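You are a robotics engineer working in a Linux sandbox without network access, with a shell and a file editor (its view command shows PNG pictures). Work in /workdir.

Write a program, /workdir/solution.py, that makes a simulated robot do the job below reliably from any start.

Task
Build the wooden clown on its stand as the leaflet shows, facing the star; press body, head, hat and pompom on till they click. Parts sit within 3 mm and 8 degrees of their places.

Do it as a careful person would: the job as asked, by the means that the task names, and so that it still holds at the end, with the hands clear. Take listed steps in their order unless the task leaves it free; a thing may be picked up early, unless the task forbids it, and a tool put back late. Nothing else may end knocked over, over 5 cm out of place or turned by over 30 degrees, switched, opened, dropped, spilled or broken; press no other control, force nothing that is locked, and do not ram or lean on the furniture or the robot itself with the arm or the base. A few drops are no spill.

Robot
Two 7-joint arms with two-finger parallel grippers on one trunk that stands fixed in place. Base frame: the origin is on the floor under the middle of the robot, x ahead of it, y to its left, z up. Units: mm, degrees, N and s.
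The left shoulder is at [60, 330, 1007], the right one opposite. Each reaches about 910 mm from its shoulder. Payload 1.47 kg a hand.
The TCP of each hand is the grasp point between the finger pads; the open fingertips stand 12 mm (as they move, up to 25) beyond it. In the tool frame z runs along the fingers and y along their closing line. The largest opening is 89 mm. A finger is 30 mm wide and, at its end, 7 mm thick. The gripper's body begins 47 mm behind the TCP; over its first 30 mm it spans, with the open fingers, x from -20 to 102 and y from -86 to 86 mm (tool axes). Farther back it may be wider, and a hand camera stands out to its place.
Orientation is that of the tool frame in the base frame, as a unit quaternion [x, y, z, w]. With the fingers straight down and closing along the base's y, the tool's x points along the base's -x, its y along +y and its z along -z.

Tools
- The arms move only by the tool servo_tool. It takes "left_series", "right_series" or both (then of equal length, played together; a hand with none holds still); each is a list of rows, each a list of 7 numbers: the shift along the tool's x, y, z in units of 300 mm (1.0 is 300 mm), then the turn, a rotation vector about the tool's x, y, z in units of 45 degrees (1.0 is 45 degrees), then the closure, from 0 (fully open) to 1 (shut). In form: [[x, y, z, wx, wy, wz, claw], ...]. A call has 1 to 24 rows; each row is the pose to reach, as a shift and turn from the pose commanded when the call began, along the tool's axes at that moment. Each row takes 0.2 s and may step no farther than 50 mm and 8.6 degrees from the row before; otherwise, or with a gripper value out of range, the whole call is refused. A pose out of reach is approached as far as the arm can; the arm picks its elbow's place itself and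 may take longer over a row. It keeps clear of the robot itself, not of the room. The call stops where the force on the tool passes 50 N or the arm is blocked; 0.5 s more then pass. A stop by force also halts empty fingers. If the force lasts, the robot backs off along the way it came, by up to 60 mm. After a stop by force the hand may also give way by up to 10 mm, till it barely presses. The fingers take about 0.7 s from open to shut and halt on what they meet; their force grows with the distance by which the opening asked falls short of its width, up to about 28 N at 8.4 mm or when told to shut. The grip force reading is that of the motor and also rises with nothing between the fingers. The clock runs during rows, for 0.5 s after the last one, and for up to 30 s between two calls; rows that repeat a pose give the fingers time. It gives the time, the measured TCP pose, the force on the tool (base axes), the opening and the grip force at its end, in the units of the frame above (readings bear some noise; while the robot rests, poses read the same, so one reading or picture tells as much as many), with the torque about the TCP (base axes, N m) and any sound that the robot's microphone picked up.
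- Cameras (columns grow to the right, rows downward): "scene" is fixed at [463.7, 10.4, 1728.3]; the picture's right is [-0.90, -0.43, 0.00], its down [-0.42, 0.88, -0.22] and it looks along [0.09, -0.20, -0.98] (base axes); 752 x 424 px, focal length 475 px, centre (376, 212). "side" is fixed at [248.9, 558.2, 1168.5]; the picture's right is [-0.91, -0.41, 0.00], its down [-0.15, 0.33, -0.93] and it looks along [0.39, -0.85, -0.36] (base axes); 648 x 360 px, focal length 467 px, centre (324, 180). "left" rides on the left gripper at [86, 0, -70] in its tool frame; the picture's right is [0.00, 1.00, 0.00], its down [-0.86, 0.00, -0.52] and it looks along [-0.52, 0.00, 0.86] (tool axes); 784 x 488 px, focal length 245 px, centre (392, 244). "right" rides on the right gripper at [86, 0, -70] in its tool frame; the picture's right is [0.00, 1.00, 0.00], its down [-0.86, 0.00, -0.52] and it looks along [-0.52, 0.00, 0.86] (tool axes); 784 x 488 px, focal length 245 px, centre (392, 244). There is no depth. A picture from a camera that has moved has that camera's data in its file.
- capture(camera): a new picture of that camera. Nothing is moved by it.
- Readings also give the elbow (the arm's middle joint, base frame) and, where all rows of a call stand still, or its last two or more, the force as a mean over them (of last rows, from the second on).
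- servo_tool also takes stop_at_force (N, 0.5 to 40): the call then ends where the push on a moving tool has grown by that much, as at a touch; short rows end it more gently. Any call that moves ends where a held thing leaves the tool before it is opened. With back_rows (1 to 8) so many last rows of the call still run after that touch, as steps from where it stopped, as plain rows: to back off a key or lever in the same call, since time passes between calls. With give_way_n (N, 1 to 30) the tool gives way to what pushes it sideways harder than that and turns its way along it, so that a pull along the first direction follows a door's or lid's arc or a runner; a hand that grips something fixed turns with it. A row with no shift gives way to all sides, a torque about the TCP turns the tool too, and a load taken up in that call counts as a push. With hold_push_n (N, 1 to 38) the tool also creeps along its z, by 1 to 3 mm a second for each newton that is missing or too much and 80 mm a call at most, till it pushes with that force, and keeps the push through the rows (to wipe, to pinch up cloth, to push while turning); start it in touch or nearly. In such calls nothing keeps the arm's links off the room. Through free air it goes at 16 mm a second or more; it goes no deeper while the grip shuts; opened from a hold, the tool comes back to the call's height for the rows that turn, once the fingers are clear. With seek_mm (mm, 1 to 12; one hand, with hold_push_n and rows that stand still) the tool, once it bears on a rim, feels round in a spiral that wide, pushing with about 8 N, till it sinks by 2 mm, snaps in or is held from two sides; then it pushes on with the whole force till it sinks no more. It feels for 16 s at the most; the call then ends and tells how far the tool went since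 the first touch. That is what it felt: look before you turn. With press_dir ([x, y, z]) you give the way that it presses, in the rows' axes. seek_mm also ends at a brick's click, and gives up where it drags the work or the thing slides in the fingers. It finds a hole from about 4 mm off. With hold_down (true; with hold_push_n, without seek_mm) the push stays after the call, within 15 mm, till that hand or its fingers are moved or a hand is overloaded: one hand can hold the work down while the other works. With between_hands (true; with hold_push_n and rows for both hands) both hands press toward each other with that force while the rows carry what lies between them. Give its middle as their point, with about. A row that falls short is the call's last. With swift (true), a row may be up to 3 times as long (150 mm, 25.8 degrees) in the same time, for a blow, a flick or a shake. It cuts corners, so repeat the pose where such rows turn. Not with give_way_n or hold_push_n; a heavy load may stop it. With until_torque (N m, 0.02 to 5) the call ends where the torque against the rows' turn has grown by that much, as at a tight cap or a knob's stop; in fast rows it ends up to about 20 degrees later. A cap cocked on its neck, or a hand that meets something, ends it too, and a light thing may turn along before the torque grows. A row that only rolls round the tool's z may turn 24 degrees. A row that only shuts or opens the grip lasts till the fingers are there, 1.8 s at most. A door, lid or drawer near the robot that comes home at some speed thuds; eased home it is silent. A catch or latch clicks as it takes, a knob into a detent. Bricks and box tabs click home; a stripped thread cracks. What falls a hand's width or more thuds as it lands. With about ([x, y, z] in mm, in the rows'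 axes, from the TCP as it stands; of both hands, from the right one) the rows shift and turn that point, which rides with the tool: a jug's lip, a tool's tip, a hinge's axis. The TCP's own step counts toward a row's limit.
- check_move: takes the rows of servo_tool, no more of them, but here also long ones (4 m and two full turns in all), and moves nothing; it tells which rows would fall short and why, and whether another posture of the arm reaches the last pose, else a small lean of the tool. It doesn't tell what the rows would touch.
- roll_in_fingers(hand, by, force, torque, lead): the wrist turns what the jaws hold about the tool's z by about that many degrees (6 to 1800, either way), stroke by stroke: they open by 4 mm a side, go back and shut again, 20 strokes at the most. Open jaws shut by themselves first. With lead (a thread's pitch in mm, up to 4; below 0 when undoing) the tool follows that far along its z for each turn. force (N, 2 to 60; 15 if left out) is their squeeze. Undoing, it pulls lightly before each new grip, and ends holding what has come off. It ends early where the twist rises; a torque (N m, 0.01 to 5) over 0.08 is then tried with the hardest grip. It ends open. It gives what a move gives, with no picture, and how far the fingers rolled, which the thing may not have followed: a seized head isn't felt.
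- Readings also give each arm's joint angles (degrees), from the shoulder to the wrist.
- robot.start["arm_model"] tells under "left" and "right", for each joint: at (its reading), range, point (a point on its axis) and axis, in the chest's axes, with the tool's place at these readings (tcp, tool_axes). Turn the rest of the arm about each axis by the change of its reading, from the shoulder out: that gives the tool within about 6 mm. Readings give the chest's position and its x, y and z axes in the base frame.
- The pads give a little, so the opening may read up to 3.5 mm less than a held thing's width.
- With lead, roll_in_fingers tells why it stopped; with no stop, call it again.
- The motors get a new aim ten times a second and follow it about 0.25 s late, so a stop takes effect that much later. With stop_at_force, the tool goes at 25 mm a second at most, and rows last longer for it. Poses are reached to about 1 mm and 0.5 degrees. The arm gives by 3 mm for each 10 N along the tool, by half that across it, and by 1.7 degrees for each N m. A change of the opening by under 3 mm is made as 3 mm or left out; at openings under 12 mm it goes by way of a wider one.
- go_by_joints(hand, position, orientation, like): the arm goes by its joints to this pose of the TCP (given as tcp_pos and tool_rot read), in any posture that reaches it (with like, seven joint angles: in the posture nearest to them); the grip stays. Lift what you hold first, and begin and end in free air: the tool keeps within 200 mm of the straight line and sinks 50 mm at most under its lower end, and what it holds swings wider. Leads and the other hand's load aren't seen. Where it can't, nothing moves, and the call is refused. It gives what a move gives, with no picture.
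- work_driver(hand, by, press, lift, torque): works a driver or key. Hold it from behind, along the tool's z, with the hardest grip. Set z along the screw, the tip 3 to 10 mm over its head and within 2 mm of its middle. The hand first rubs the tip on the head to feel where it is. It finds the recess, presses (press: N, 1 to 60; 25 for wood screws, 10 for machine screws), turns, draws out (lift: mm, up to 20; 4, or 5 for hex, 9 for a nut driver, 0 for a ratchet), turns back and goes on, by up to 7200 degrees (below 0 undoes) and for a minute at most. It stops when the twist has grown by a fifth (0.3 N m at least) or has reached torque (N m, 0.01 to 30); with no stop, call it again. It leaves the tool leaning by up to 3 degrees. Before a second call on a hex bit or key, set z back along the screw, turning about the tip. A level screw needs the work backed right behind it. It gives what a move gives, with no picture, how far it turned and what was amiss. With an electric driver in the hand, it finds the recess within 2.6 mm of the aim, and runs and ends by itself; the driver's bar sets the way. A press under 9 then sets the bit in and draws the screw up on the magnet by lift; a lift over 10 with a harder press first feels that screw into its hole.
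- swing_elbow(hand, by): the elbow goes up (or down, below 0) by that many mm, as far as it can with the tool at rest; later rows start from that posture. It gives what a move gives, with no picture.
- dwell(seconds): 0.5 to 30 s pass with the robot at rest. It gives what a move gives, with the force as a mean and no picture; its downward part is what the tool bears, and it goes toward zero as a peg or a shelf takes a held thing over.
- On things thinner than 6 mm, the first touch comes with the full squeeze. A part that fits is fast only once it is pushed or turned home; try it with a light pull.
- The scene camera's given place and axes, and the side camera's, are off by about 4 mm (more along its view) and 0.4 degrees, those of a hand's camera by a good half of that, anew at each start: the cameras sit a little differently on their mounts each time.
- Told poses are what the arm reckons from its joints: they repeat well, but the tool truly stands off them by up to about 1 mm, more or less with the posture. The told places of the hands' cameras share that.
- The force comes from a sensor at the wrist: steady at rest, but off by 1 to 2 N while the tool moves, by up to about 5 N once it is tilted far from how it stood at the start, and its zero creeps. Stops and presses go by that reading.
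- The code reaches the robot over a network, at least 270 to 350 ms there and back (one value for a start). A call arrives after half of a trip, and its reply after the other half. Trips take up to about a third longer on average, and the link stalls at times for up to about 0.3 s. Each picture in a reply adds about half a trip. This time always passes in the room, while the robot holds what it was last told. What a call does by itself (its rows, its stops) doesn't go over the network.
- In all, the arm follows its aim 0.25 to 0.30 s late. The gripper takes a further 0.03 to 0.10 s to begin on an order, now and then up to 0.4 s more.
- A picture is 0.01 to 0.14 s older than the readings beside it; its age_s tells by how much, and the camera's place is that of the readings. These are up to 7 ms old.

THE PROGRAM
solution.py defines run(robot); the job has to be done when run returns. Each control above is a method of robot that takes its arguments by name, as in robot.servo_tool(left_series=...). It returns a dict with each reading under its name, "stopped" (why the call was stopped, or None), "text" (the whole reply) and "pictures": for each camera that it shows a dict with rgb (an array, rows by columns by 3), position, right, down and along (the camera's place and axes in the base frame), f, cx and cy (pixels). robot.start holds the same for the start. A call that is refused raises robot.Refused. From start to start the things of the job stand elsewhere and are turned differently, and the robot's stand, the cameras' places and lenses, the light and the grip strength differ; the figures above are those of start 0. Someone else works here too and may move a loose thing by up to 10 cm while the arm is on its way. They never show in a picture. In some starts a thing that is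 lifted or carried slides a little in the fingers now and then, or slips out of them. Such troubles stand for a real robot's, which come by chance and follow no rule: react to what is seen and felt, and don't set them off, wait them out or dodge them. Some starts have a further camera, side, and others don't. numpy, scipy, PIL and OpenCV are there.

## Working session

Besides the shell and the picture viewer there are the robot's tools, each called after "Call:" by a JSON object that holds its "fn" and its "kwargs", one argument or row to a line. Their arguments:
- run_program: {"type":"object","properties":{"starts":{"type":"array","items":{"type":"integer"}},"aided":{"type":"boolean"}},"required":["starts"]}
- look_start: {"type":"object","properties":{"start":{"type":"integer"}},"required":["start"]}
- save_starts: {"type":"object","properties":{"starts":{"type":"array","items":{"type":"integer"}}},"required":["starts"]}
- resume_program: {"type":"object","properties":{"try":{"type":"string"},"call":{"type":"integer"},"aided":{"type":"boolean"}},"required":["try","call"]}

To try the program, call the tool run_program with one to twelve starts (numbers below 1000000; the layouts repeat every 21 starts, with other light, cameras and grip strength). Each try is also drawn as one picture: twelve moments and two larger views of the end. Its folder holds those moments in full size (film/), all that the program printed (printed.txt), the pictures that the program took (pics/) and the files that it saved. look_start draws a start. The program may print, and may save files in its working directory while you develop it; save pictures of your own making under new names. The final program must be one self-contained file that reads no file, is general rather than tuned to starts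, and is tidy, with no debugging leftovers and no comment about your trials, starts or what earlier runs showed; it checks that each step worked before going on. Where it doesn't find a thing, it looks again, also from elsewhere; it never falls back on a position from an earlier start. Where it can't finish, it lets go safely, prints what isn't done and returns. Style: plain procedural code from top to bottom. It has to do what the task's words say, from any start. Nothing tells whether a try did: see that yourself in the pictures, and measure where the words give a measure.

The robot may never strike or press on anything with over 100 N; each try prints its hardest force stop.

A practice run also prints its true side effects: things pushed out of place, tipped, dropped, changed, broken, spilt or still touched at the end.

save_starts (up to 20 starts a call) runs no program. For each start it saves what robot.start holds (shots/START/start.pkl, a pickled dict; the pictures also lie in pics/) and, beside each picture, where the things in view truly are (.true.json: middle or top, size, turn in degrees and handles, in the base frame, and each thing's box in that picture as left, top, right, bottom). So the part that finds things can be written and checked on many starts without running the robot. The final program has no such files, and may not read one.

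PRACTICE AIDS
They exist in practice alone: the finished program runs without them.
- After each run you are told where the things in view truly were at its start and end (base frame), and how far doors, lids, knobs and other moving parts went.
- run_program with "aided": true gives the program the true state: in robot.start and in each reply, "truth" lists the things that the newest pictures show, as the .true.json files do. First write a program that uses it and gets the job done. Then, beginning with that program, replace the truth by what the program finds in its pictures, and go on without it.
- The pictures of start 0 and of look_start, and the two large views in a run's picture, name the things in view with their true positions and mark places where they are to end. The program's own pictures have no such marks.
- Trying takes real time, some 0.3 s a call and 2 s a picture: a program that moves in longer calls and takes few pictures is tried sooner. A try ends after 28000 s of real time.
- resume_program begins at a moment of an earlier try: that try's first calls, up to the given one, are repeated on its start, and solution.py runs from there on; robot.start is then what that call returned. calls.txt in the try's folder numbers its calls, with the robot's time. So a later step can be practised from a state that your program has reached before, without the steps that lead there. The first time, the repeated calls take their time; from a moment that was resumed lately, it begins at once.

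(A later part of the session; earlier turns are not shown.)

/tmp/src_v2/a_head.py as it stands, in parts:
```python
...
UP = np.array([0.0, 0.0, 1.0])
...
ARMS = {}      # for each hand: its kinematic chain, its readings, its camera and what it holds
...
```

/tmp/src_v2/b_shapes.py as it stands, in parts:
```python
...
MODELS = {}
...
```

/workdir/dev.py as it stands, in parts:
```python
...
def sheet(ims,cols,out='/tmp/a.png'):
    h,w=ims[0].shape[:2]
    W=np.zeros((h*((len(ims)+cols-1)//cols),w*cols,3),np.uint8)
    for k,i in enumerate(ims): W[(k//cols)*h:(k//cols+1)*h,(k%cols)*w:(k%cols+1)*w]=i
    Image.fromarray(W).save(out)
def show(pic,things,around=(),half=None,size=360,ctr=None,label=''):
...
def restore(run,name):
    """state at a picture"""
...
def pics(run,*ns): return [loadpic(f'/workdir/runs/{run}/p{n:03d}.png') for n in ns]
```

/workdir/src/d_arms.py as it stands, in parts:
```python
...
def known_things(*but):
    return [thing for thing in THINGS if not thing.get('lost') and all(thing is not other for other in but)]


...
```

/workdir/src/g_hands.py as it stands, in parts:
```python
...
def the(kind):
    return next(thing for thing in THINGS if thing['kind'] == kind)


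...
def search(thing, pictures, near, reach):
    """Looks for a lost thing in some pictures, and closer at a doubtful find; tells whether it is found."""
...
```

```bash
cd /workdir && ./lg 014_start3 2 303 345 | cut -c1-190 | head -40; ./lg 014_start4 2 627 645 | cut -c1-190 | head -20; grep -h "hop " runs/014*/log.txt | python3 -c "
import sys,re,numpy as np
Q={'left':[],'right':[]};D=[]
for l in sys.stdin:
    m=re.search(r'hop (\w+) \[(.*?)\] q \[(.*?)\] dq \[(.*?)\]',l); Q[m[1]].append(np.array((m[2]+' '+m[3]).split(),float)); D.append(np.abs(np.array(m[4].split(),float)).max())
np.set_printoptions(precision=0,suppress=True,linewidth=200)
for h in Q: print(h,len(Q[h])); print(np.percentile(Q[h],[0,1,5,50,95,99,100],axis=0))
print(np.percentile(D,[50,90,95,99,100]))
"; grep -c refused runs/014*/log.txt
```

```text
[303|62] glide right [690.1 -98.7 853.7] err [-0.1 -0.4 0.5] F [ 0.6 -0.2 -0.1] w 39.6 
[303|62] SETBACK the shoe missed its peg
[303|63] plan shoe right total 6.2 first 0.0 grips 769 1
[303|63] == shoe mount right tilt 2 width 40.9
[307|63] hop left [554.7 277.2 980.1] q [ 29. 1. -7. 122. -49. 62. 35.] dq [ 2. 0. -2. -0. 0. 0. -0.] None
[309|63] hop left [ 420. 380. 1080.] q [ -9. -39. -1. 139. 3. 60. -11.] dq [ 1. 0. -0. -0. -0. 0. 0.] None
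[312|63] hop right [ 693.1 -100. 852.6] q [ 19. 49. 0. 62. 1. 69. 125.] dq [ 0. 0. -0. 0. 0. -0. -0.] None
[313|63] picture p039 right shoe mount
[313|63] still there? stand support 0.86 of 157 moved [-0.1 0.3 0. ] [ 0. 0. -0.1] <err [-0.4 0.6 -0.8] tilt 0/0 yaw -0>
[318|64] hop left [652.4 -18.9 913.1] q [ 4. 38. 14. 97. 92. 56. 67.] dq [ 1. -0. -1. 0. 1. 0. -0.] None
[320|64] watch left cost 5.2 of 37 range 197 slope 80
[320|64] picture p040 left shoe mount
[324|66] hop left [ 626.4 -2.8 1062.4] q [ 3. 19. 13. 103. 87. 59. 82.] dq [-0. -0. 0. 0. -0. -0. -0.] None
[326|66] hop left [ 792.3 358.1 1130.1] q [ 9. 19. -15. 92. 88. 23. 38.] dq [-1. -0. 2. -0. -1. -0. 0.] None
[328|66] hop left [ 655.7 688.6 1330.7] q [ 16. 20. -43. 80. 89. -14. -6.] dq [-1. -1. 2. 1. -5. -0. 4.] None
[332|66] hop left [ 707.9 411.9 1180.7] q [ 55. 41. -58. 106. 65. -43. 20.] dq [ 13. 34. -41. 15. -55. 25. 84.] None
[334|66] hop left [ 660.9 376.5 1172.2] q [ 80. 78. -101. 131. 11. -17. 104.] dq [-0. -0. 0. 0. 1. -0. -1.] None
[336|66] hop left [ 653.8 132.9 1041. ] q [100. 85. -88. 129. 19. -15. 40.] dq [-0. 0. 0. -0. 1. -0. -1.] None
[336|66] refused left [ 99.8 85. -87.9 129.4 20.2 -15. 38.5] [119.9 91.8 -75.3 128. 26.3 -12.4 -23.9] other [ 19.7 49.5 -0.1 62.5 1.3 69.4 124.3] it found no way there; nothing moved
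[338|66] hop left [608.8 29.2 971. ] q [110. 88. -82. 129. 23. -14. 7.] dq [ 0. 1. -4. 1. -16. 0. 16.] None
[338|66] refused left [110.3 89.8 -85.1 129.9 6.8 -13.7 23. ] [119.9 91.8 -75.3 128. 26.3 -12.4 -23.9] other [ 19.7 49.5 -0.1 62.5 1.3 69.4 124.3] it found no way there; nothing moved
[340|66] hop left [578.8 -16.2 936.6] q [115. 91. -80. 129. 17. -13. -0.] dq [ 0. 1. -4. 0. -17. 0. 16.] None
[342|66] hop left [562.6 -38.5 919.1] q [118. 92. -79. 129. 13. -13. -4.] dq [ 0. 1. -4. 0. -16. 0. 16.] None
[342|66] refused left [117.9 93.3 -83. 129. -3.3 -12.6 11.5] [119.9 91.8 -75.3 128. 26.3 -12.4 -23.9] other [ 19.7 49.5 -0.1 62.4 1.3 69.4 124.3] it found no way there; nothing moved
[343|66] hop left [553.7 -50.3 910.4] q [119. 93. -79. 129. 12. -13. -6.] dq [ 0. 1. -4. 0. -17. 0. 16.] None
[345|66] hop left [549.3 -56.4 906.1] q [120. 93. -79. 128. 11. -12. -7.] dq [ 0. 1. -4. 0. -17. -0. 16.] None
[345|66] refused left [119.6 93.4 -82.5 128.4 -6.1 -12.4 8.3] [119.9 91.8 -75.3 128. 26.3 -12.4 -23.9] other [ 19.7 49.5 -0.1 62.4 1.3 69.4 124.3] it found no way there; nothing moved
[627|81] glide left [ 71.5 -186.8 899. ] err [ 60.1 11.3 -16.6] F [ 0.7 -0.1 0.1] w 88.7 
[627|81] hop left [ 11.4 -198.1 915.6] q [ 20. 8. 76. 133. -50. 22. 59.] dq [-9. 0. 1. 3. 5. -3. -7.] None
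[627|81] STOPPED left hand out of reach, approached as far as the arm can: row 3 (row 3: the arm would meet the other arm; short by 19.0 mm and 2.0 degrees) | left joints allow a turn about 
[627|81] SETBACK the left arm was stopped on its way
[627|81] plan bead right total 0.7 first 0.0 grips 105 1
[627|81] == bead mount right tilt 45 width 25.6
[627|81] refused left [ 10.6 8.8 77. 136.1 -44.3 18.9 52.8] [-27.7 25. 118.6 141.9 -56. 33.7 59.5] other [ 41.9 31.7 -17.6 104.4 -61.4 29. 103. ] it found no way there; nothing moved
[629|81] hop left [ 63.7 -157.7 897.9] q [ -9. 17. 98. 139. -50. 26. 56.] dq [-0. -0. 0. 0. 0. -0. -0.] None
[629|81] refused left [ -8.9 16.5 98.1 139.2 -50. 26. 56.1] [-27.7 25. 118.6 141.9 -56. 33.7 59.5] other [ 41.9 31.7 -17.6 104.4 -61.4 29. 103. ] it found no way there; nothing moved
[629|81] refused left [ -8.9 16.5 98.1 139.2 -50. 26. 56.1] [-18.3 20.7 108.4 140.6 -53. 29.8 57.8] other [ 41.9 31.7 -17.6 104.4 -61.4 29. 103. ] it found no way there; nothing moved
[631|81] glide left [ 64.3 -150.5 909.3] err [-0.5 -3.6 -4.5] F [ 0.3 -0.1 0.4] w 88.7 
[631|81] hop left [ 64.8 -146.9 913.8] q [-18. 21. 108. 141. -53. 30. 58.] dq [ 3. -1. -3. -1. 1. -1. -0.] None
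[631|81] refused left [-15.6 19.6 105.5 140. -52.4 29. 57.5] [-21.6 22.3 112.1 141. -54.2 31.3 58.5] other [ 41.9 31.7 -17.6 104.4 -61.4 29. 103. ] it found no way there; nothing moved
[633|81] glide left [ 64.6 -150.7 909.7] err [ -2.3 -6.6 -12.9] F [ 0.5 -0.1 0.1] w 88.7 
[633|81] hop left [ 66.9 -144.1 922.6] q [-22. 22. 112. 141. -54. 31. 59.] dq [ 6. -3. -7. -1. 2. -2. -1.] None
[633|81] refused left [-15.6 19.6 105.5 139.9 -52.4 29.1 57.4] [-21.6 22.3 112.1 140.9 -54.2 31.4 58.5] other [ 41.9 31.7 -17.6 104.4 -61.4 29. 103. ] it found no way there; nothing moved
[634|81] glide left [ 64.6 -150.7 909.7] err [ -2.6 -6.4 -13.1] F [ 0.5 -0.1 0.2] w 88.7 
[634|81] hop left [ 67.2 -144.3 922.8] q [-22. 22. 112. 141. -54. 31. 58.] dq [ 6. -3. -7. -1. 2. -2. -1.] None
[634|81] refused left [-15.6 19.6 105.5 139.9 -52.4 29.1 57.5] [-21.6 22.3 112.1 140.9 -54.2 31.4 58.5] other [ 41.9 31.7 -17.6 104.4 -61.4 29. 103. ] it found no way there; nothing moved
[635|81] glide left [ 64.6 -150.7 909.7] err [ -2.6 -6.4 -13.1] F [ 0.7 -0.2 0.1] w 88.7 
left 1207
[[  11. -316.  781.  -80.  -52. -114.   34. -144.  -74. -162.]
 [  59. -232.  802.  -51.  -48.  -81.   49. -105.  -64. -138.]
 [  67. -150.  820.  -30.  -39.  -73.   77.  -82.  -50.  -96.]
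 [ 570.   33.  923.   17.   25.   -1.  122.    1.   30.   -3.]
 [ 700.  380. 1136.  111.   74.  112.  141.   73.   77.  107.]
 [ 722.  520. 1230.  122.   93.  114.  150.   98.   92.  133.]
 [ 813.  849. 1547.  152.   94.  114.  167.  114.  106.  152.]]
right 1102
[[ 255. -453.  785.  -69.  -46. -115.   32. -124.  -57. -166.]
 [ 380. -407.  799.  -33.  -44.  -68.   44.  -97.  -54. -146.]
 [ 400. -340.  812.  -12.  -42.  -22.   56.  -63.  -29. -125.]
 [ 635. -159.  938.   15.   24.    0.  104.    2.   51.   -2.]
 [ 766.   -4. 1090.   52.   55.   14.  141.   73.   88.  127.]
 [ 801.  122. 1176.   90.   61.   44.  149.  101.  101.  146.]
 [ 878.  178. 1422.  116.   79.   86.  157.  122.  127.  157.]]
[ 1.  4.  7. 11. 91.]
runs/014_start0/log.txt:3
runs/014_start12/log.txt:9
runs/014_start3/log.txt:22
runs/014_start4/log.txt:92
runs/014_start5/log.txt:0
runs/014_start7/log.txt:12
```

```bash
cd /workdir && ./lg 014_start7 1 708 960 | cut -c1-210; grep -E "picture.*arm" runs/014_start7/log.txt | head -40 | awk '{printf "%s %s %s; ", $1,$3,$4}'
```

```text
[708|91] fitted body 0.93/326 <err [ 1.2 -0.2 -0.3] tilt 0/0 yaw -0> stand 0.78/135 <err [ 1.2 -0. -1.2] tilt 0/0 yaw 0> 
[708|91] SEAT body side 0.3 height 1.0 tilt 0.0 spin 1.4 None TRUE [ 0. 0. 97.] size [57.0, 38.0, 76.0] tilt 0 yaw 2
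[737|94] inspected arm score 1.44 <err [ 0. 1.3 -0.2] tilt 122/126 yaw -0>
[737|98] plan arm left total 15.6 first 1.6 grips 4428 128
[737|98] == arm pick left tilt 4 width 13.6
[751|98] still there? arm support 0.77 of 133 moved [-0.5 0.1 -0.1] [-0.1 -1. -0.9] <err [-0.5 1.3 -0.3] tilt 123/126 yaw -1>
[757|98] gripped arm opening 13.9 of 13.6
[759|98] hold arm 1 support 0.66 of 168 score 1.18 shift [ 0.4 -0.2 0.6] turn [ 0.6 0.5 -1.6] <err [-0.5 1. -1.6] tilt 123/126 yaw -0> 
[759|98] == arm pass right tilt 90 width 15.0
[759|101] meeting [ 575.5 -165.1 812.8] cost 3.5 101 tools [array([-0.3, 0.5, -0.8]), array([ 0.6, -0.5, -0.6])]
[779|102] hold arm 2 support 0.73 of 229 score 1.31 shift [ 0.6 -0.2 0.7] turn [ 4.2 -0.7 -2.9] <err [-0.1 -1.7 -1.7] tilt 117/118 yaw 2> LOOSE 
[786|102] gripped arm opening 16.0 of 15.0
[790|103] hold arm 2 support 0.79 of 219 score 1.37 shift [0.7 0.2 0.8] turn [-1. -0.8 0.7] <err [ 0.9 -1.1 -1.9] tilt 118/118 yaw 1> 
[790|103] == arm mount right tilt 90 width 15.0
[812|103] still there? stand support 0.00 of 0 moved [0. 0. 0.] [0. 0. 0.] <err [ 1.2 -0. -1.2] tilt 0/0 yaw 0>
[830|106] hold arm 3 support 0.84 of 252 score 1.43 shift [ 0.6 0.2 -0.5] turn [-0.4 0.4 -0.1] <err [1.3 0. 0.9] tilt 0/1 yaw 0> 
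[830|106] fitted arm 0.84/252 <err [ 1.4 -0.1 0.7] tilt 1/1 yaw -0> stand 0.85/141 <err [ 1.4 0.2 -1.2] tilt 0/0 yaw 0> body 0.77/263 <err [ 1. 0.4 -0.2] tilt 0/0 yaw 0> 
[830|106] line up: shift [ -0. 0.1 -10.1] swing 0.8
[835|106] hold arm 2 support 0.91 of 170 score 1.50 shift [ 0. -0. -0.] turn [-0.1 -0.1 -0. ] <err [ 1.5 -0.8 1.7] tilt 0/2 yaw 0> 
[835|107] fitted arm 0.89/169 <err [ 1.7 -0.9 1.7] tilt 0/2 yaw 0> stand 0.91/74 <err [ 1.3 0.2 -1.2] tilt 0/0 yaw 0> body 0.86/127 <err [ 1.3 0.1 -0. ] tilt 0/0 yaw 0> 
[835|107] line up: shift [-0.1 -1.2 0.6] swing 0.1
[842|107] hold arm 2 support 0.91 of 168 score 1.48 shift [-0. 0. -0.] turn [ 0. -0.1 -0. ] <err [ 1. -0.7 1. ] tilt 0/2 yaw 0> 
[842|107] fitted arm 0.91/166 <err [ 1.2 -0.8 0.8] tilt 0/2 yaw 0> stand 0.85/73 <err [ 1.4 0.3 -1.2] tilt 0/0 yaw 0> body 0.77/134 <err [ 1.4 0.2 -0.1] tilt 0/0 yaw 0> 
[842|107] descended arm side 0.5 height 10.2 of 0 tilt 0.2 spin -0.1 hand [ 0.5 0.3 10.2] F [-2.6 0.2 1.2]
[846|107] SETBACK the arm missed its peg
[846|108] plan arm right total 3.4 first 0.0 grips 4451 1
[846|108] == arm mount right tilt 91 width 15.0
[853|108] still there? stand support 0.00 of 0 moved [0. 0. 0.] [0. 0. 0.] <err [ 1.4 0.3 -1.2] tilt 0/0 yaw 0>
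[870|111] hold arm 3 support 0.83 of 314 score 1.44 shift [ 0.3 -0. -0.7] turn [-0.2 -0.3 0.3] <err [ 1.3 -0.6 1.3] tilt 0/2 yaw 0> 
[870|111] fitted arm 0.83/314 <err [ 1.5 -0.6 1.2] tilt 1/2 yaw 0> stand 0.75/57 <err [ 1.3 0.5 -1.1] tilt 0/0 yaw 0> body 0.80/270 <err [0.7 0.3 0. ] tilt 0/0 yaw -0> 
[870|111] line up: shift [ -0.7 -0.2 -10.3] swing 0.7
[874|111] hold arm 2 support 0.88 of 226 score 1.46 shift [ 0.1 0. -0.2] turn [-0.1 -0.2 0.1] <err [ 0.7 -0.6 1. ] tilt 0/2 yaw -1> 
[874|111] fitted arm 0.89/230 <err [ 1.3 -0.8 0.8] tilt 1/2 yaw -1> stand 0.74/62 <err [ 1.4 0.4 -1.1] tilt 0/0 yaw 0> body 0.89/140 <err [0.9 0.2 0.2] tilt 0/0 yaw -0> 
[874|111] line up: shift [-0.1 -0. -0.4] swing 0.6
[880|112] hold arm 2 support 0.88 of 227 score 1.46 shift [ 0.2 -0. -0.4] turn [ 0. -0.1 0.1] <err [ 1. -0.7 1.3] tilt 0/1 yaw -0> 
[880|112] fitted arm 0.89/228 <err [ 1.3 -0.8 1.2] tilt 0/1 yaw -0> stand 0.76/57 <err [ 1.4 0.4 -1.1] tilt 0/0 yaw 0> body 0.83/151 <err [0.8 0.1 0.7] tilt 0/0 yaw -0> 
[880|112] descended arm side 0.3 height 9.8 of 0 tilt 0.2 spin 0.2 hand [-0.2 0.1 10.3] F [-2.6 0.1 1.1]
[883|112] SETBACK the arm missed its peg
[883|112] plan arm right total 3.9 first 0.0 grips 4451 1
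[883|112] == arm mount right tilt 91 width 15.0
[892|113] still there? stand support 0.00 of 0 moved [0. 0. 0.] [0. 0. 0.] <err [ 1.4 0.4 -1.1] tilt 0/0 yaw 0>
[915|116] hold arm 3 support 0.72 of 227 score 1.31 shift [ 0.1 -0.1 -0.4] turn [ 0.3 0.6 -0.2] <err [1.2 0.1 1.8] tilt 1/1 yaw -0> 
[915|116] fitted arm 0.71/227 <err [1.2 0.1 1.9] tilt 1/1 yaw -0> stand 0.70/27 <err [ 1.8 0.3 -1.1] tilt 0/0 yaw 0> body 0.77/276 <err [0.9 0.2 0.3] tilt 0/0 yaw 0> 
[915|116] line up: shift [ 0.3 0.2 -10.7] swing 1.0
[919|116] hold arm 2 support 0.84 of 134 score 1.45 shift [-0.2 0. 0.3] turn [-0.1 -0.1 -0. ] <err [ 1. -0.2 1.2] tilt 0/2 yaw -0> 
[919|116] fitted arm 0.84/134 <err [ 1.4 -0.3 1.1] tilt 0/2 yaw -0> stand 0.63/19 <err [ 1.3 0.4 -1.1] tilt 0/0 yaw 0> body 0.80/95 <err [ 1.2 0.3 -0.1] tilt 0/0 yaw 0> 
[919|116] line up: shift [-1.1 0.2 -0.1] swing 0.7
[927|117] hold arm 2 support 0.85 of 131 score 1.43 shift [-0.1 -0. 0.1] turn [-0. -0.1 0. ] <err [ 1.2 -0.1 0.5] tilt 0/2 yaw 0> 
[927|117] fitted arm 0.83/132 <err [ 1.5 -0.2 0.4] tilt 0/2 yaw -0> stand 0.55/19 <err [ 1.4 0.1 -1.1] tilt 0/0 yaw 0> body 0.84/113 <err [ 1.2 -0. -0.4] tilt 0/0 yaw 0> 
[927|117] descended arm side 0.0 height 10.1 of 0 tilt 0.2 spin -0.2 hand [0.6 0.7 9.8] F [-2.6 0.3 1.4]
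[954|117] HEARD thud, thud
[956|118] SETBACK the arm missed its peg
[751|98] p099 left; [759|98] p100 left; [779|102] p101 right; [779|102] p102 left; [790|102] p103 right; [790|102] p104 left; [812|103] p105 right; [819|104] p106 left; [830|105] p107 left; [830|105] p108 right; [835|106] p109 left; [835|106] p110 right; [842|107] p111 right; [842|107] p112 left; [853|108] p113 right; [859|109] p114 left; [870|110] p115 left; [870|110] p116 right; [874|111] p117 left; [874|111] p118 right; [880|112] p119 right; [880|112] p120 left; [892|113] p121 right; [900|114] p122 left; [915|115] p123 left; [915|115] p124 right; [919|116] p125 left; [919|116] p126 right; [927|117] p127 right; [927|117] p128 left; [965|118] p129 left; [976|119] p130 left; [988|120] p131 left; [997|120] p132 left; [1008|121] p133 left; [1019|122] p134 right; [1028|123] p135 right; [1028|123] p136 left; [1032|124] p137 right; [1032|124] p138 left; 
```

```bash
cd /workdir && cat src/b_shapes.py src/b_shapes2.py src/b_shapes3.py
```

```text
# ---------------------------------------------------------------- shapes

TABLE, WHITE, DARK, RED, BLUE, YELLOW, WOOD, GREEN = range(8)
HOLE = ()
MODELS = {}
CORES = dict(frill=[(12.9, 0), (12.9, 8)], ruff=[(26.5, 0), (26.5, 8)], hair=[(22, 0), (22, 8)],
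             pompom=[(6.5, 0), (8.5, 3), (8.5, 11), (3, 16)])     # what is firm in the pleated and the fuzzy parts


def solid(colours, corners, weight=1.0, rough=0.25):
    """A convex piece of a model.  Its outline, true to about rough mm, counts in a fit with some weight."""
    corners = np.asarray(corners, float)
    hull = ConvexHull(corners)
    middle = (corners.min(0) + corners.max(0)) / 2
    return dict(colours=colours, corners=corners, weight=weight, rough=rough, faces=corners[hull.simplices],
                normals=hull.equations[:, :3], planes=np.unique(hull.equations.round(5), axis=0),
                middle=middle, radius=length(corners - middle).max())


def lathe(colours, rings, at=(0, 0, 0), axis='z', weight=1.0, rough=0.25, depth=1.0, boxy=2.0):
    """A turned piece from (radius, height) rings; depth and boxy flatten and square its section."""
    count = 32 if colours and WOOD not in colours else 16
    angles = np.arange(count) * 2 * np.pi / count
    section = np.stack([np.cos(angles), np.sin(angles)], 1)
    section = np.sign(section) * np.abs(section) ** (2 / boxy) * [1, depth]
    corners = np.concatenate([np.c_[section * r, np.full(count, z)] for r, z in rings])
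    order = {'z': [0, 1, 2], 'x': [2, 0, 1], 'y': [1, 2, 0]}[axis]
    return solid(colours, corners[:, order] + at, weight, rough)


def ball(colours, radius, at, stretch=1.0, **looks):
    angles = np.radians(np.linspace(-80, 80, 7))
    return lathe(colours, [(radius * np.cos(a), stretch * radius * np.sin(a)) for a in angles], at, **looks)


def peg(radius, low, high, at=(0, 0, 0)):
    """A wooden pin with a chamfered end at high."""
    chamfer = np.sign(high - low)
    return lathe((WOOD,), [(radius, low), (radius, high - chamfer), (radius - 1, high)], at, weight=2.0)


def hole(radius, at, weight=2.0):
    return lathe(HOLE, [(radius, -0.15), (radius, 0.15)], at, weight=weight)


def block(colours, low, high, weight=1.0):
    """A piece between two rectangles, each given as (x0, x1, y0, y1, z)."""
    return solid(colours, [(x, y, s[4]) for s in (low, high) for x in s[:2] for y in s[2:4]], weight)


def bands(rings, cuts):
    """Blue and yellow stripes that meet at some of the rings."""
    return [lathe(((BLUE,), (YELLOW,))[i % 2], rings[low:high + 1], weight=0.7)
            for i, (low, high) in enumerate(zip(cuts, cuts[1:]))]
def part_pieces():
    """Every part has its origin where it is seated, z up and its front towards -y."""
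    return dict(
        stand=[block((DARK,), (-55.7, 55.7, -41.7, 41.7, 0), (-55.7, 55.7, -41.7, 41.7, 13.8), 0.5),
               peg(3, 13.8, 73.1, (-15, 0, 0)), peg(3, 13.8, 73.1, (15, 0, 0)),
               lathe((YELLOW,), [(5.5, 13.8), (5.5, 14.1)], (0, -32.7, 0), rough=1.2),
               hole(2.7, (41.9, 28.1, 13.8), 0.5)],
        rack=[block((WOOD,), (-95, 95, -21.8, 21.8, 0), (-95, 95, -21.8, 21.8, 16))],
        shoe=[lathe((RED,), [(9.8, 0), (10.3, 3), (10.4, 9), (9.2, 12.3)]),
              lathe((RED,), [(9.2, 0), (11.1, 2.4), (11.7, 5.1), (11.1, 7.8), (9.1, 10.3), (6.2, 12.1), (2.5, 13.1)],
                    (0, -18.8, 0)),
              lathe((RED,), [(3, -2.9), (6.4, -1.8), (9.2, 0)], (0, -18.8, 0), rough=0.5),
              block((RED,), (-9.3, 9.3, -19, 0, 0.9), (-9.3, 9.3, -19, 0, 8.1)),
              hole(3.5, (0, 0, 12.3)), hole(3.5, (0, 0, 0))],
        frill=[lathe((WHITE, BLUE), [(4, 0), (13.2, 1.3), (13.2, 6.7), (4, 8)], rough=1.0),
               hole(3.2, (0, 0, 8), 4.0), hole(3.2, (0, 0, 0), 4.0)],
        bead=bands([(8.9, 0), (11.1, 3.2), (12.3, 6.8), (12.8, 10.1), (12.8, 13.7), (12.3, 17),
                    (11.1, 20.6), (8.9, 23.8)], range(8)) + [hole(3.6, (0, 0, z)) for z in (0, 23.8)],
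        body=[lathe((BLUE,), [(23.4, 0), (27.7, 3), (29.1, 10), (29.3, 18), (28.5, 29), (25.8, 39), (24.6, 39.9)],
                    depth=0.64, boxy=2.6),
              lathe((BLUE,), [(8.4, 39.9), (8.4, 52.8)]), peg(4, 52.8, 74.9)]
        + [ball((YELLOW,), 3.6, (0, y, z), rough=0.7) for y, z in ((-19.5, 11), (-19, 22), (-17.5, 33))]
        + [hole(3.4, (x, 0, 0)) for x in (-15, 15)] + [hole(3.1, (x, 0, 39.9)) for x in (-19, 19)],
        arm=[ball((YELLOW,), 7.8, (0, 0, 8)),
             lathe((YELLOW,), [(5.3, 5), (6.4, 12), (7.2, 20), (5.9, 30.1)], (0, 0, 8), 'x'),
             lathe((WHITE,), [(6.7, 30.1), (6.7, 32.8)], (0, 0, 8), 'x', rough=0.45),
             ball((WHITE,), 5.4, (39, 0, 8), 1.3, axis='x'), ball((WHITE,), 2.1, (37.1, 0, 14.5)),
             peg(3, 1, -9.1)],
        ruff=[lathe((WHITE, BLUE), [(4, 0), (26.5, 1.2), (26.5, 6.8), (4, 8)], rough=1.0),
              hole(4.3, (0, 0, 8), 4.0), hole(4.3, (0, 0, 0), 4.0)],
        head=[lathe((WHITE,), [(12.3, 0), (16.1, 3), (19.9, 7.5), (22.4, 13), (23.3, 18), (23.3, 22), (22.5, 26),
                               (20.5, 31), (16.9, 36), (11.8, 39.9)]),
              ball((RED,), 4.4, (0, -24.4, 16.8), weight=2.0), peg(2.9, 39.9, 58.7), hole(4.5, (0, 0, 0))],
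        hair=[lathe((RED,), [(23.1, 0), (26.3, 2), (26.7, 5), (26.1, 7.5), (4, 7.9)], rough=1.2),
              hole(3.4, (0, 0, 8), 5.0), hole(3.4, (0, 0, 0), 5.0)],
        hat=bands([(14.5, 0), (14.6, 3), (14.5, 7.6), (12.2, 12.4), (10.2, 16.7), (7.8, 21.4), (5.6, 25.9)],
                  (0, 2, 3, 4, 5, 6)) + [peg(2.5, 25.9, 32.3), hole(3.1, (0, 0, 0))],
        pompom=[lathe((WHITE, DARK), [(6, 0), (8.5, 3), (9.2, 7.5), (8.5, 12), (6.2, 15), (2, 17.2)], rough=0.6),
                hole(2.5, (0, 0, 0))],
        balloon=[lathe((GREEN,), [(3, 81.5), (7.4, 86), (11.5, 93), (13.4, 100), (12.4, 107), (8.6, 112.5), (3, 115)]),
                 peg(2.4, 81.5, 0)])
def surface(pieces, spacing):
    """Points over the outside of some pieces, with their normals and the index of their piece."""
    rng = np.random.default_rng(0)
    found = []
    for index, piece in enumerate(pieces):
        faces = piece['faces']
        areas = length(np.cross(faces[:, 1] - faces[:, 0], faces[:, 2] - faces[:, 0])) / 2
        count = int(np.ceil(areas.sum() / spacing ** 2))
        face = np.searchsorted(np.cumsum(areas), (np.arange(count) + 0.5) / count * areas.sum())
        points = (rng.dirichlet([1, 1, 1], count)[:, :, None] * faces[face]).sum(1)
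        normals = piece['normals'][face]
        outside = distance_to(pieces[:index] + pieces[index + 1:], points + 0.1 * normals) > 0
        found.append((points[outside], normals[outside], np.full(outside.sum(), index)))
    return [np.concatenate(column) for column in zip(*found)]


def distance_to(pieces, points):
    """How far points (... x 3) are from the nearest piece, at least; below zero inside."""
    nearest = np.full(points.shape[:-1], np.inf, np.float32)
    flat = points.reshape(-1, 3).T.astype(np.float32)
    for piece in pieces:
        planes = piece['planes'].astype(np.float32)
        nearest = np.minimum(nearest, (planes[:, :3] @ flat + planes[:, 3:]).max(0).reshape(nearest.shape))
    return nearest


def thin_out(points, spacing):
    """The indices of one point in each cell of a grid."""
    cells = np.floor(points / spacing).astype(np.int64) @ [1, 1 << 20, 1 << 40]
    return np.unique(cells, return_index=True)[1]


def resting_turns(hull, centre):
    """Orientations in which a body with this hull and centre of mass comes to rest on a table."""
    rng = np.random.default_rng(0)
    downs = unit(rng.normal(size=(200, 3)))
    for spread in np.geomspace(0.1, 0.005, 30):
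        tries = unit(downs[:, None] + spread * rng.normal(size=(1, 12, 3)) * (np.arange(12) > 0)[:, None])
        downs = tries[np.arange(len(downs)), (tries @ (hull - centre).T).max(2).argmin(1)]
    return from_vector(unit(np.cross(downs, -UP)) * angle_between(downs, -UP)[:, None])


def build_models():
    for kind, pieces in part_pieces().items():
        points, normals, owner = surface(pieces, 0.8)
        core = [piece for piece in pieces if piece['colours'] and piece['rough'] < 0.5]
        core += [lathe((WHITE,), CORES[kind])] if kind in CORES else []
        corners, skin = np.concatenate([piece['corners'] for piece in core]), surface(core, 0.8)[0]
        middle, hull = skin.mean(0), corners[ConvexHull(corners).vertices]
        probes, weights = [], []
        for index, piece in enumerate(pieces):
            own = np.random.default_rng(0).permutation(np.flatnonzero(owner == index))
            if len(own):
                chosen = own[thin_out(points[own] / (len(own) ** 0.33 * 0.8) + 0.5 * normals[own], 1)]
                probes += list(chosen)
                weights += [len(own) ** 0.6 / len(chosen)] * len(chosen)
        MODELS[kind] = dict(pieces=pieces, middle=middle, radius=length(corners - middle).max(), hull=hull,
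                            core=core, points=skin[thin_out(skin, 2.2)], rests=resting_turns(hull, middle),
                            probes=points[probes], normals=normals[probes], weights=np.array(weights) / sum(weights),
                            colours=np.array([(*pieces[i]['colours'], DARK)[0] for i in owner[probes]]))
        MODELS[kind]['box'] = (corners.min(0) + corners.max(0)) / 2  # DEV


def fingertip(opening):
    """How far the fingertips stand beyond the TCP; they swing forward as they shut."""
    return np.sqrt(55 ** 2 - (np.asarray(opening) / 2 - 9) ** 2) - 30.04


def hand_pieces(opening):
    """The gripper in the tool frame: the pads first, then the rest of the fingers, body and camera."""
    opening = round(float(opening) * 2) / 2
    if ('hand', opening) not in MODELS:
        y, z = opening / 2, fingertip(opening)
        finger = [((-15.2, 15.2, y, y + 6.8, z), (-15.5, 15.5, y, y + 7.2, z - 38)),
                  ((-10, 10, y + 6, y + 13.5, z - 11), (-11, 11, y + 2, y + 17, z - 40)),
                  ((-13, 13, y + 1, y + 18, z - 38), (-13, 13, y + 6, y + 34, z - 62)),
                  ((-8, 8, y + 18, y + 42, z - 56), (-8, 8, 30, y + 36, -100)),
                  ((-13, 13, y + 4, y + 18, z - 48), (-13, 13, 12, 28, -76))]
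        pieces = [solid((DARK,), block(HOLE, *ends)['corners'] * [1, side, 1]) for ends in finger for side in (1, -1)]
        MODELS['hand', opening] = pieces + [
            block((WHITE,), (-19, 19, -42, 42, -47), (-38, 38, -52, 52, -110)),
            block((WHITE,), (-38, 38, -52, 52, -110), (-42, 42, -42, 42, -160)),
            block((DARK,), (-55, -25, -16, 16, -78), (-55, -25, -16, 16, -125)),
            block((DARK,), (72, 104, -16, 16, -62), (76, 116, -16, 16, -100)),
            block((DARK,), (76, 100, -7, 7, -88), (30, 52, -7, 7, -140))]
    return MODELS['hand', opening]
```

```bash
cd /workdir && cat > /tmp/t11.py <<'EOF'
from dev import *
run='014_start7'
ims=[]
for n in (106,107,109,112,120,128,110,111):
    s=restore(run,'p%03d'%n); p=pics(run,n)[0]
    part=ARMS['right']['load']; body=the('body')
    c=part['pose'][:3,3]
    a=show(p,[part],[body],half=28,ctr=c-3*UP,size=330,label=str(n)); ims.append(a)
sheet(ims,4)
EOF
./py /tmp/t11.py; ./lg 014_start7 2 835 846 | grep glide | cut -c1-200
```

```text
[835|106] glide right [632.7 -67.9 869.9] err [-0.1 0.6 -0.7] F [-2.7 0.1 0.3] w 16.0 
[838|107] glide right [632.5 -69.4 871.2] err [-0.4 -0.5 0.5] F [-2.7 0.3 0.3] w 16.0 
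[839|107] glide right [633.1 -68.5 870.9] err [0.2 0.4 0.2] F [-2.7 0.3 0.2] w 16.0 
[841|107] glide right [633.3 -69. 867.3] err [ 0.4 -0.1 7.6] F [-2.5 0.3 1. ] w 16.0 stopped in row 5 (right hand): the force on the tool changed by as much as was asked; the 
[842|107] glide right [633.3 -69. 867.3] err [ 0.4 -0.1 7.6] F [-2.6 0.2 1.2] w 16.0 stopped in row 3 (right hand): the force on the tool changed by as much as was asked; the 
[846|107] glide right [632.5 -68.8 881. ] err [-0.9 -0.3 0.3] F [-2.5 0.3 0.4] w 16.0 
```

View /tmp/a.png

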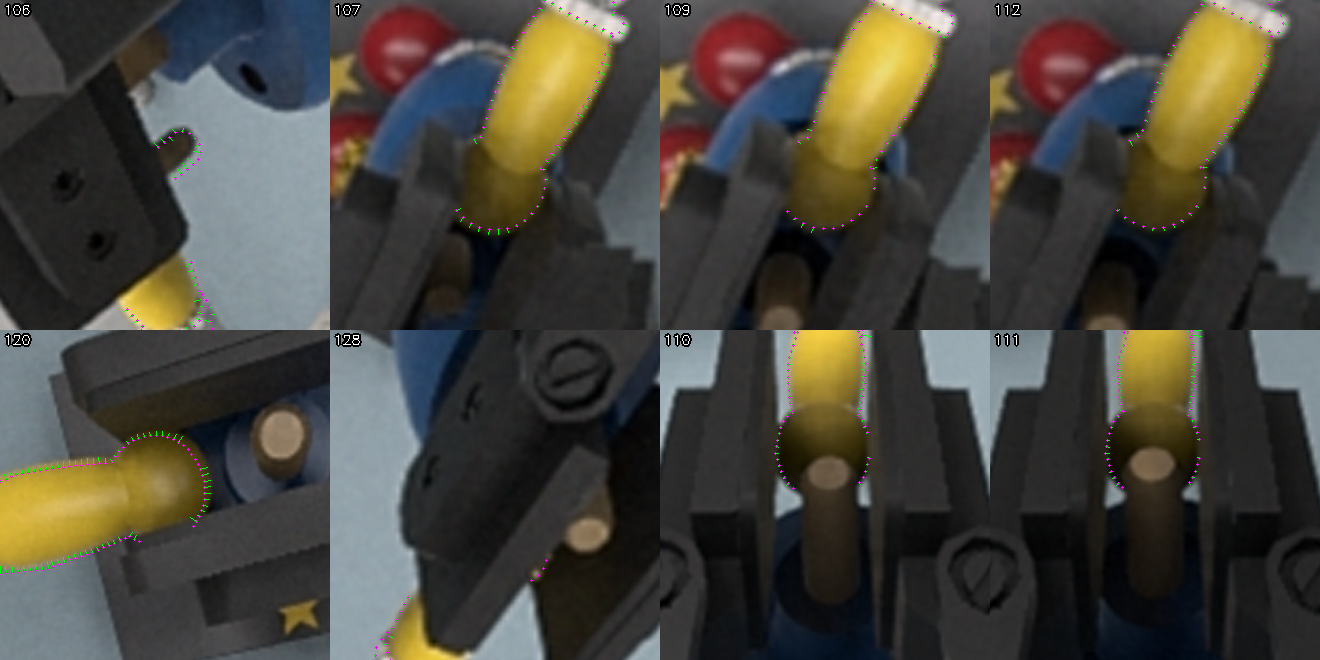

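```bash
cd /workdir && ./lg 014_start7 2 927 957 | cut -c1-200; ./lg 014_start7 1 957 1280 | grep -v -E "fitted|still there" | cut -c1-170
```

```text
[927|117] glide right [632. -68.8 867.5] err [0.5 0.7 7.6] F [-2.6 0.3 1.4] w 16.0 stopped in row 4 (right hand): the force on the tool changed by as much as was asked; the 
[927|117] picture p127 right arm mount
[927|117] picture p128 left arm mount
[927|117] rival score 1.43 support 0.84 against 1.43 0.85 <err [ 1.3 -0.1 0.3] tilt 1/2 yaw 0>
[927|117] rival score 1.43 support 0.84 against 1.43 0.85 <err [ 0.9 -0.6 0.7] tilt 6/2 yaw -0>
[927|117] hold arm 2 support 0.85 of 131 score 1.43 shift [-0.1 -0. 0.1] turn [-0. -0.1 0. ] <err [ 1.2 -0.1 0.5] tilt 0/2 yaw 0> 
[927|117] fitted arm 0.83/132 <err [ 1.5 -0.2 0.4] tilt 0/2 yaw -0> stand 0.55/19 <err [ 1.4 0.1 -1.1] tilt 0/0 yaw 0> body 0.84/113 <err [ 1.2 -0. -0.4] tilt 0/0 yaw 0> spread [0.6 0.3 0.6 1.1 0.9 0.
[927|117] descended arm side 0.0 height 10.1 of 0 tilt 0.2 spin -0.2 hand [0.6 0.7 9.8] F [-2.6 0.3 1.4]
[930|117] glide right [631.6 -68.4 880.8] err [-0.5 0.4 -0.1] F [-2.5 0. 0.4] w 16.0 
[932|117] hop left [ 635.5 -87.7 1028.7] q [ 48. 40. -4. 59. -32. 71. -116.] dq [-0. 0. 0. -0. -0. -0. -0.] None
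[934|117] hop left [ 596. 217.7 1125.8] q [ 20. 1. -2. 95. -15. 69. -63.] dq [ 2. -0. -2. 0. 0. -1. 0.] None
[936|117] hop left [ 420. 380. 1120.] q [ -9. -38. -1. 131. 3. 67. -10.] dq [ 0. -0. -0. 0. -0. -0. 0.] None
[937|117] hop left [ 420. 380. 1080.] q [ -9. -39. -1. 139. 3. 61. -11.] dq [ 1. 0. -0. 0. -0. -0. 0.] None
[940|117] hop right [632. -68.8 970.1] q [ 63. 27. -22. 115. -106. 67. 147.] dq [-1. -0. 1. 0. -0. 0. -0.] None
[943|117] hop right [ 563. -192.3 893.6] q [ 41. 15. -11. 119. -53. 56. 74.] dq [ 2. 0. -2. -0. 1. -0. -0.] None
[945|117] hop right [ 540. -164. 932.6] q [ 19. 3. -0. 123. -0. 45. 0.] dq [ 11. 0. -12. -0. 1. 0. -1.] None
[947|117] hop right [ 540. -164. 842.6] q [ 19. 11. -0. 128. -0. 30. 0.] dq [ 0. 0. -0. -0. -0. 0. 0.] None
[951|117] glide right [ 539.7 -164. 804.6] err [-0.4 -0.1 52.6] F [ 0. -0.2 0.4] w 16.0 stopped in row 10 (right hand): the force on the tool changed by as much as was asked; the
[952|117] glide right [ 539.6 -164. 804.7] err [-0.5 -0.1 52.7] F [ 0. -0.3 0.8] w 16.0 stopped in row 2 (right hand): the force on the tool changed by as much as was asked; the 
[954|117] HEARD thud, thud
[954|117] glide right [ 539.6 -164. 804.7] err [0. 0. 0.] F [-0.1 -0.4 0.1] w 24.5 
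[956|118] glide right [ 532.8 -166.8 848.3] err [ 0.5 -0.4 -0.7] F [-0.1 -0.2 0.3] w 24.5 
[956|118] SETBACK the arm missed its peg
[976|119] inspected arm score 1.48 <err [0.2 0.6 1.4] tilt 68/67 yaw 2>
[976|120] plan arm left total 3.1 first 2.0 grips 4394 22
[976|120] == arm pick left tilt 40 width 13.6
[995|120] gripped arm opening 13.6 of 13.6
[997|120] hold arm 1 support 0.69 of 99 score 1.15 shift [ 0.1 -0.2 0.5] turn [10.6 1.8 8.4] <err [ 1.5 0.7 -0.4] tilt 54/68 yaw 2> LOOSE SLID
[997|120] SETBACK the arm has slid in the fingers
[997|121] plan arm left total 0.7 first 0.0 grips 4417 1
[997|121] == arm mount left tilt 64 width 13.6
[1028|124] hold arm 3 support 0.60 of 174 score 1.00 shift [-0.1 0.3 0.2] turn [-0.7 -0.2 0.7] <err [1.4 0.8 0.8] tilt 1/14 yaw -0> 
[1028|124] line up: shift [-0.8 0.4 -8.7] swing 1.3
[1032|125] hold arm 2 support 0.56 of 153 score 0.92 shift [-4.5 -0.2 3. ] turn [-19.3 -9.7 -25.4] <err [ 1.3 3.6 -2.2] tilt 32/14 yaw 10> LOOSE SLID
[1032|125] SETBACK the arm has slid in the fingers
[1032|125] plan arm left total 2.1 first 0.0 grips 4427 1
[1032|125] == arm mount left tilt 86 width 13.6
[1074|128] hold arm 3 support 0.53 of 155 score 0.92 shift [ 3.5 0.3 -2.6] turn [3.7 9.7 5.4] <err [ 0.7 -1.2 1.3] tilt 6/18 yaw -0> LOOSE SLID
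[1074|128] SETBACK the arm has slid in the fingers
[1074|128] plan arm left total 1.7 first 0.0 grips 4431 1
[1074|128] == arm mount left tilt 82 width 13.6
[1108|131] hold arm 3 support 0.59 of 214 score 0.91 shift [ 1. 0.2 -0.9] turn [4.7 2.4 5.5] <err [ 0.6 -0.9 0.6] tilt 7/12 yaw -2> LOOSE 
[1108|132] line up: shift [ 1.6 2.1 -5.9] swing 8.6
[1113|132] hold arm 2 support 0.51 of 120 score 0.81 shift [ 3.4 -0.6 -2. ] turn [ 1.2 2.3 -1.6] <err [ 1. -4.7 2.4] tilt 3/4 yaw -4> LOOSE 
[1113|132] line up: shift [ 1.5 4.4 -1.4] swing 3.0
[1117|133] hold arm 2 support 0.48 of 116 score 0.78 shift [ 0.3 -0.1 -0.2] turn [ 0.1 0. -0.1] <err [ 0.4 -5.6 2.8] tilt 0/7 yaw -3> 
[1117|133] line up: shift [ 0.7 -0.1 -0.5] swing 0.6
[1125|134] hold arm 2 support 0.50 of 111 score 0.82 shift [-0.1 -0.4 -0.7] turn [-0.6 -0. 0.8] <err [ 0.1 -5.1 3.8] tilt 1/10 yaw -5> 
[1125|134] descended arm side 1.3 height 10.5 of 0 tilt 1.4 spin -0.5 hand [-0.6 -0. 9.3] F [0.8 0.2 1.1]
[1129|134] SETBACK the arm missed its peg
[1129|134] plan arm left total 2.0 first 0.0 grips 4451 1
[1129|134] == arm mount left tilt 75 width 13.6
[1170|141] hold arm 3 support 0.64 of 197 score 1.04 shift [-3.9 0.1 2.9] turn [ 0.5 -6. 1.2] <err [ 1.5 -0.9 2.2] tilt 3/8 yaw 1> LOOSE SLID
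[1170|141] SETBACK the arm has slid in the fingers
[1170|141] plan arm left total 1.3 first 0.0 grips 4423 1
[1170|141] == arm mount left tilt 76 width 13.6
[1213|146] hold arm 3 support 0.64 of 141 score 1.05 shift [-0.1 -0. -0. ] turn [-0.3 0.2 0.3] <err [ 0.5 -0.6 2.7] tilt 0/5 yaw 1> 
[1213|146] line up: shift [ 0.9 -0.3 -9.1] swing 0.2
[1217|147] hold arm 2 support 0.61 of 108 score 0.96 shift [ 1.5 0.1 -1.3] turn [-0.6 0.8 0.3] <err [ 0.3 -2.7 2.5] tilt 0/5 yaw -1> LOOSE 
[1217|147] line up: shift [1.6 2.4 0.3] swing 0.9
[1221|147] hold arm 2 support 0.59 of 107 score 0.97 shift [ 1.6 -0.1 -0.8] turn [-0. 0.3 -0.2] <err [ 0.8 -4.6 3.5] tilt 0/5 yaw -1> LOOSE 
[1221|148] line up: shift [-0.1 2.4 -0.8] swing 0.2
[1226|148] hold arm 2 support 0.60 of 106 score 0.99 shift [ 0.4 -0. -0.3] turn [ 0.1 -0.1 -0.2] <err [ 0.9 -4.5 3.1] tilt 0/5 yaw -1> 
[1226|148] line up: shift [0.4 0.2 0.4] swing 0.4
[1233|149] hold arm 2 support 0.54 of 104 score 0.95 shift [ 4.6 -0.7 -2.8] turn [-2.2 0.1 -1.1] <err [ 0.5 -10.6 5.9] tilt 2/6 yaw -2> LOOSE SLID
[1233|149] descended arm side 5.3 height 12.7 of 0 tilt 2.0 spin -0.2 hand [ 0.3 -0.9 10.3] F [0.3 0.6 0.6]
[1236|149] SETBACK the arm missed its peg
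[1236|152] plan arm left total 19.4 first 0.0 grips 4435 121
[1236|152] == arm pass right tilt 105 width 53.8
[1236|156] meeting [ 633.5 -186.4 932.5] cost 6.6 76 tools [array([0.7, 0.7, 0.1]), array([-0. , -0.9, -0.5])]
[1274|157] hold arm 2 support 0.77 of 202 score 0.81 shift [-6.9 0.7 3.3] turn [0.5 0.1 2.5] <err [ 2.2 1.7 -2.1] tilt 138/141 yaw 4> LOOSE SLID
[1274|157] SETBACK the arm has slid in the fingers
[1274|157] plan arm left total 1.5 first 0.0 grips 4447 1
[1274|157] == arm mount left tilt 78 width 13.6
```

```bash
cd /workdir && cat > /tmp/t11.py <<'EOF'
from dev import *
run=sys.argv[1]
ims=[]
for n in map(int,sys.argv[3:]):
    s=restore(run,'p%03d'%n); p=pics(run,n)[0]
    part=ARMS['right']['load'] or ARMS['left']['load'] or the(sys.argv[2])
    a=show(p,[part],known_things(part),half=MODELS[part['kind']]['radius']*1.3+5,size=330,label='%d %s'%(n,p['hand'])); ims.append(a)
sheet(ims,4)
EOF
./py /tmp/t11.py 014_start7 arm 130 131 132 133 134 135 136 137 138 141 142 143
```

```text
(no output)
```

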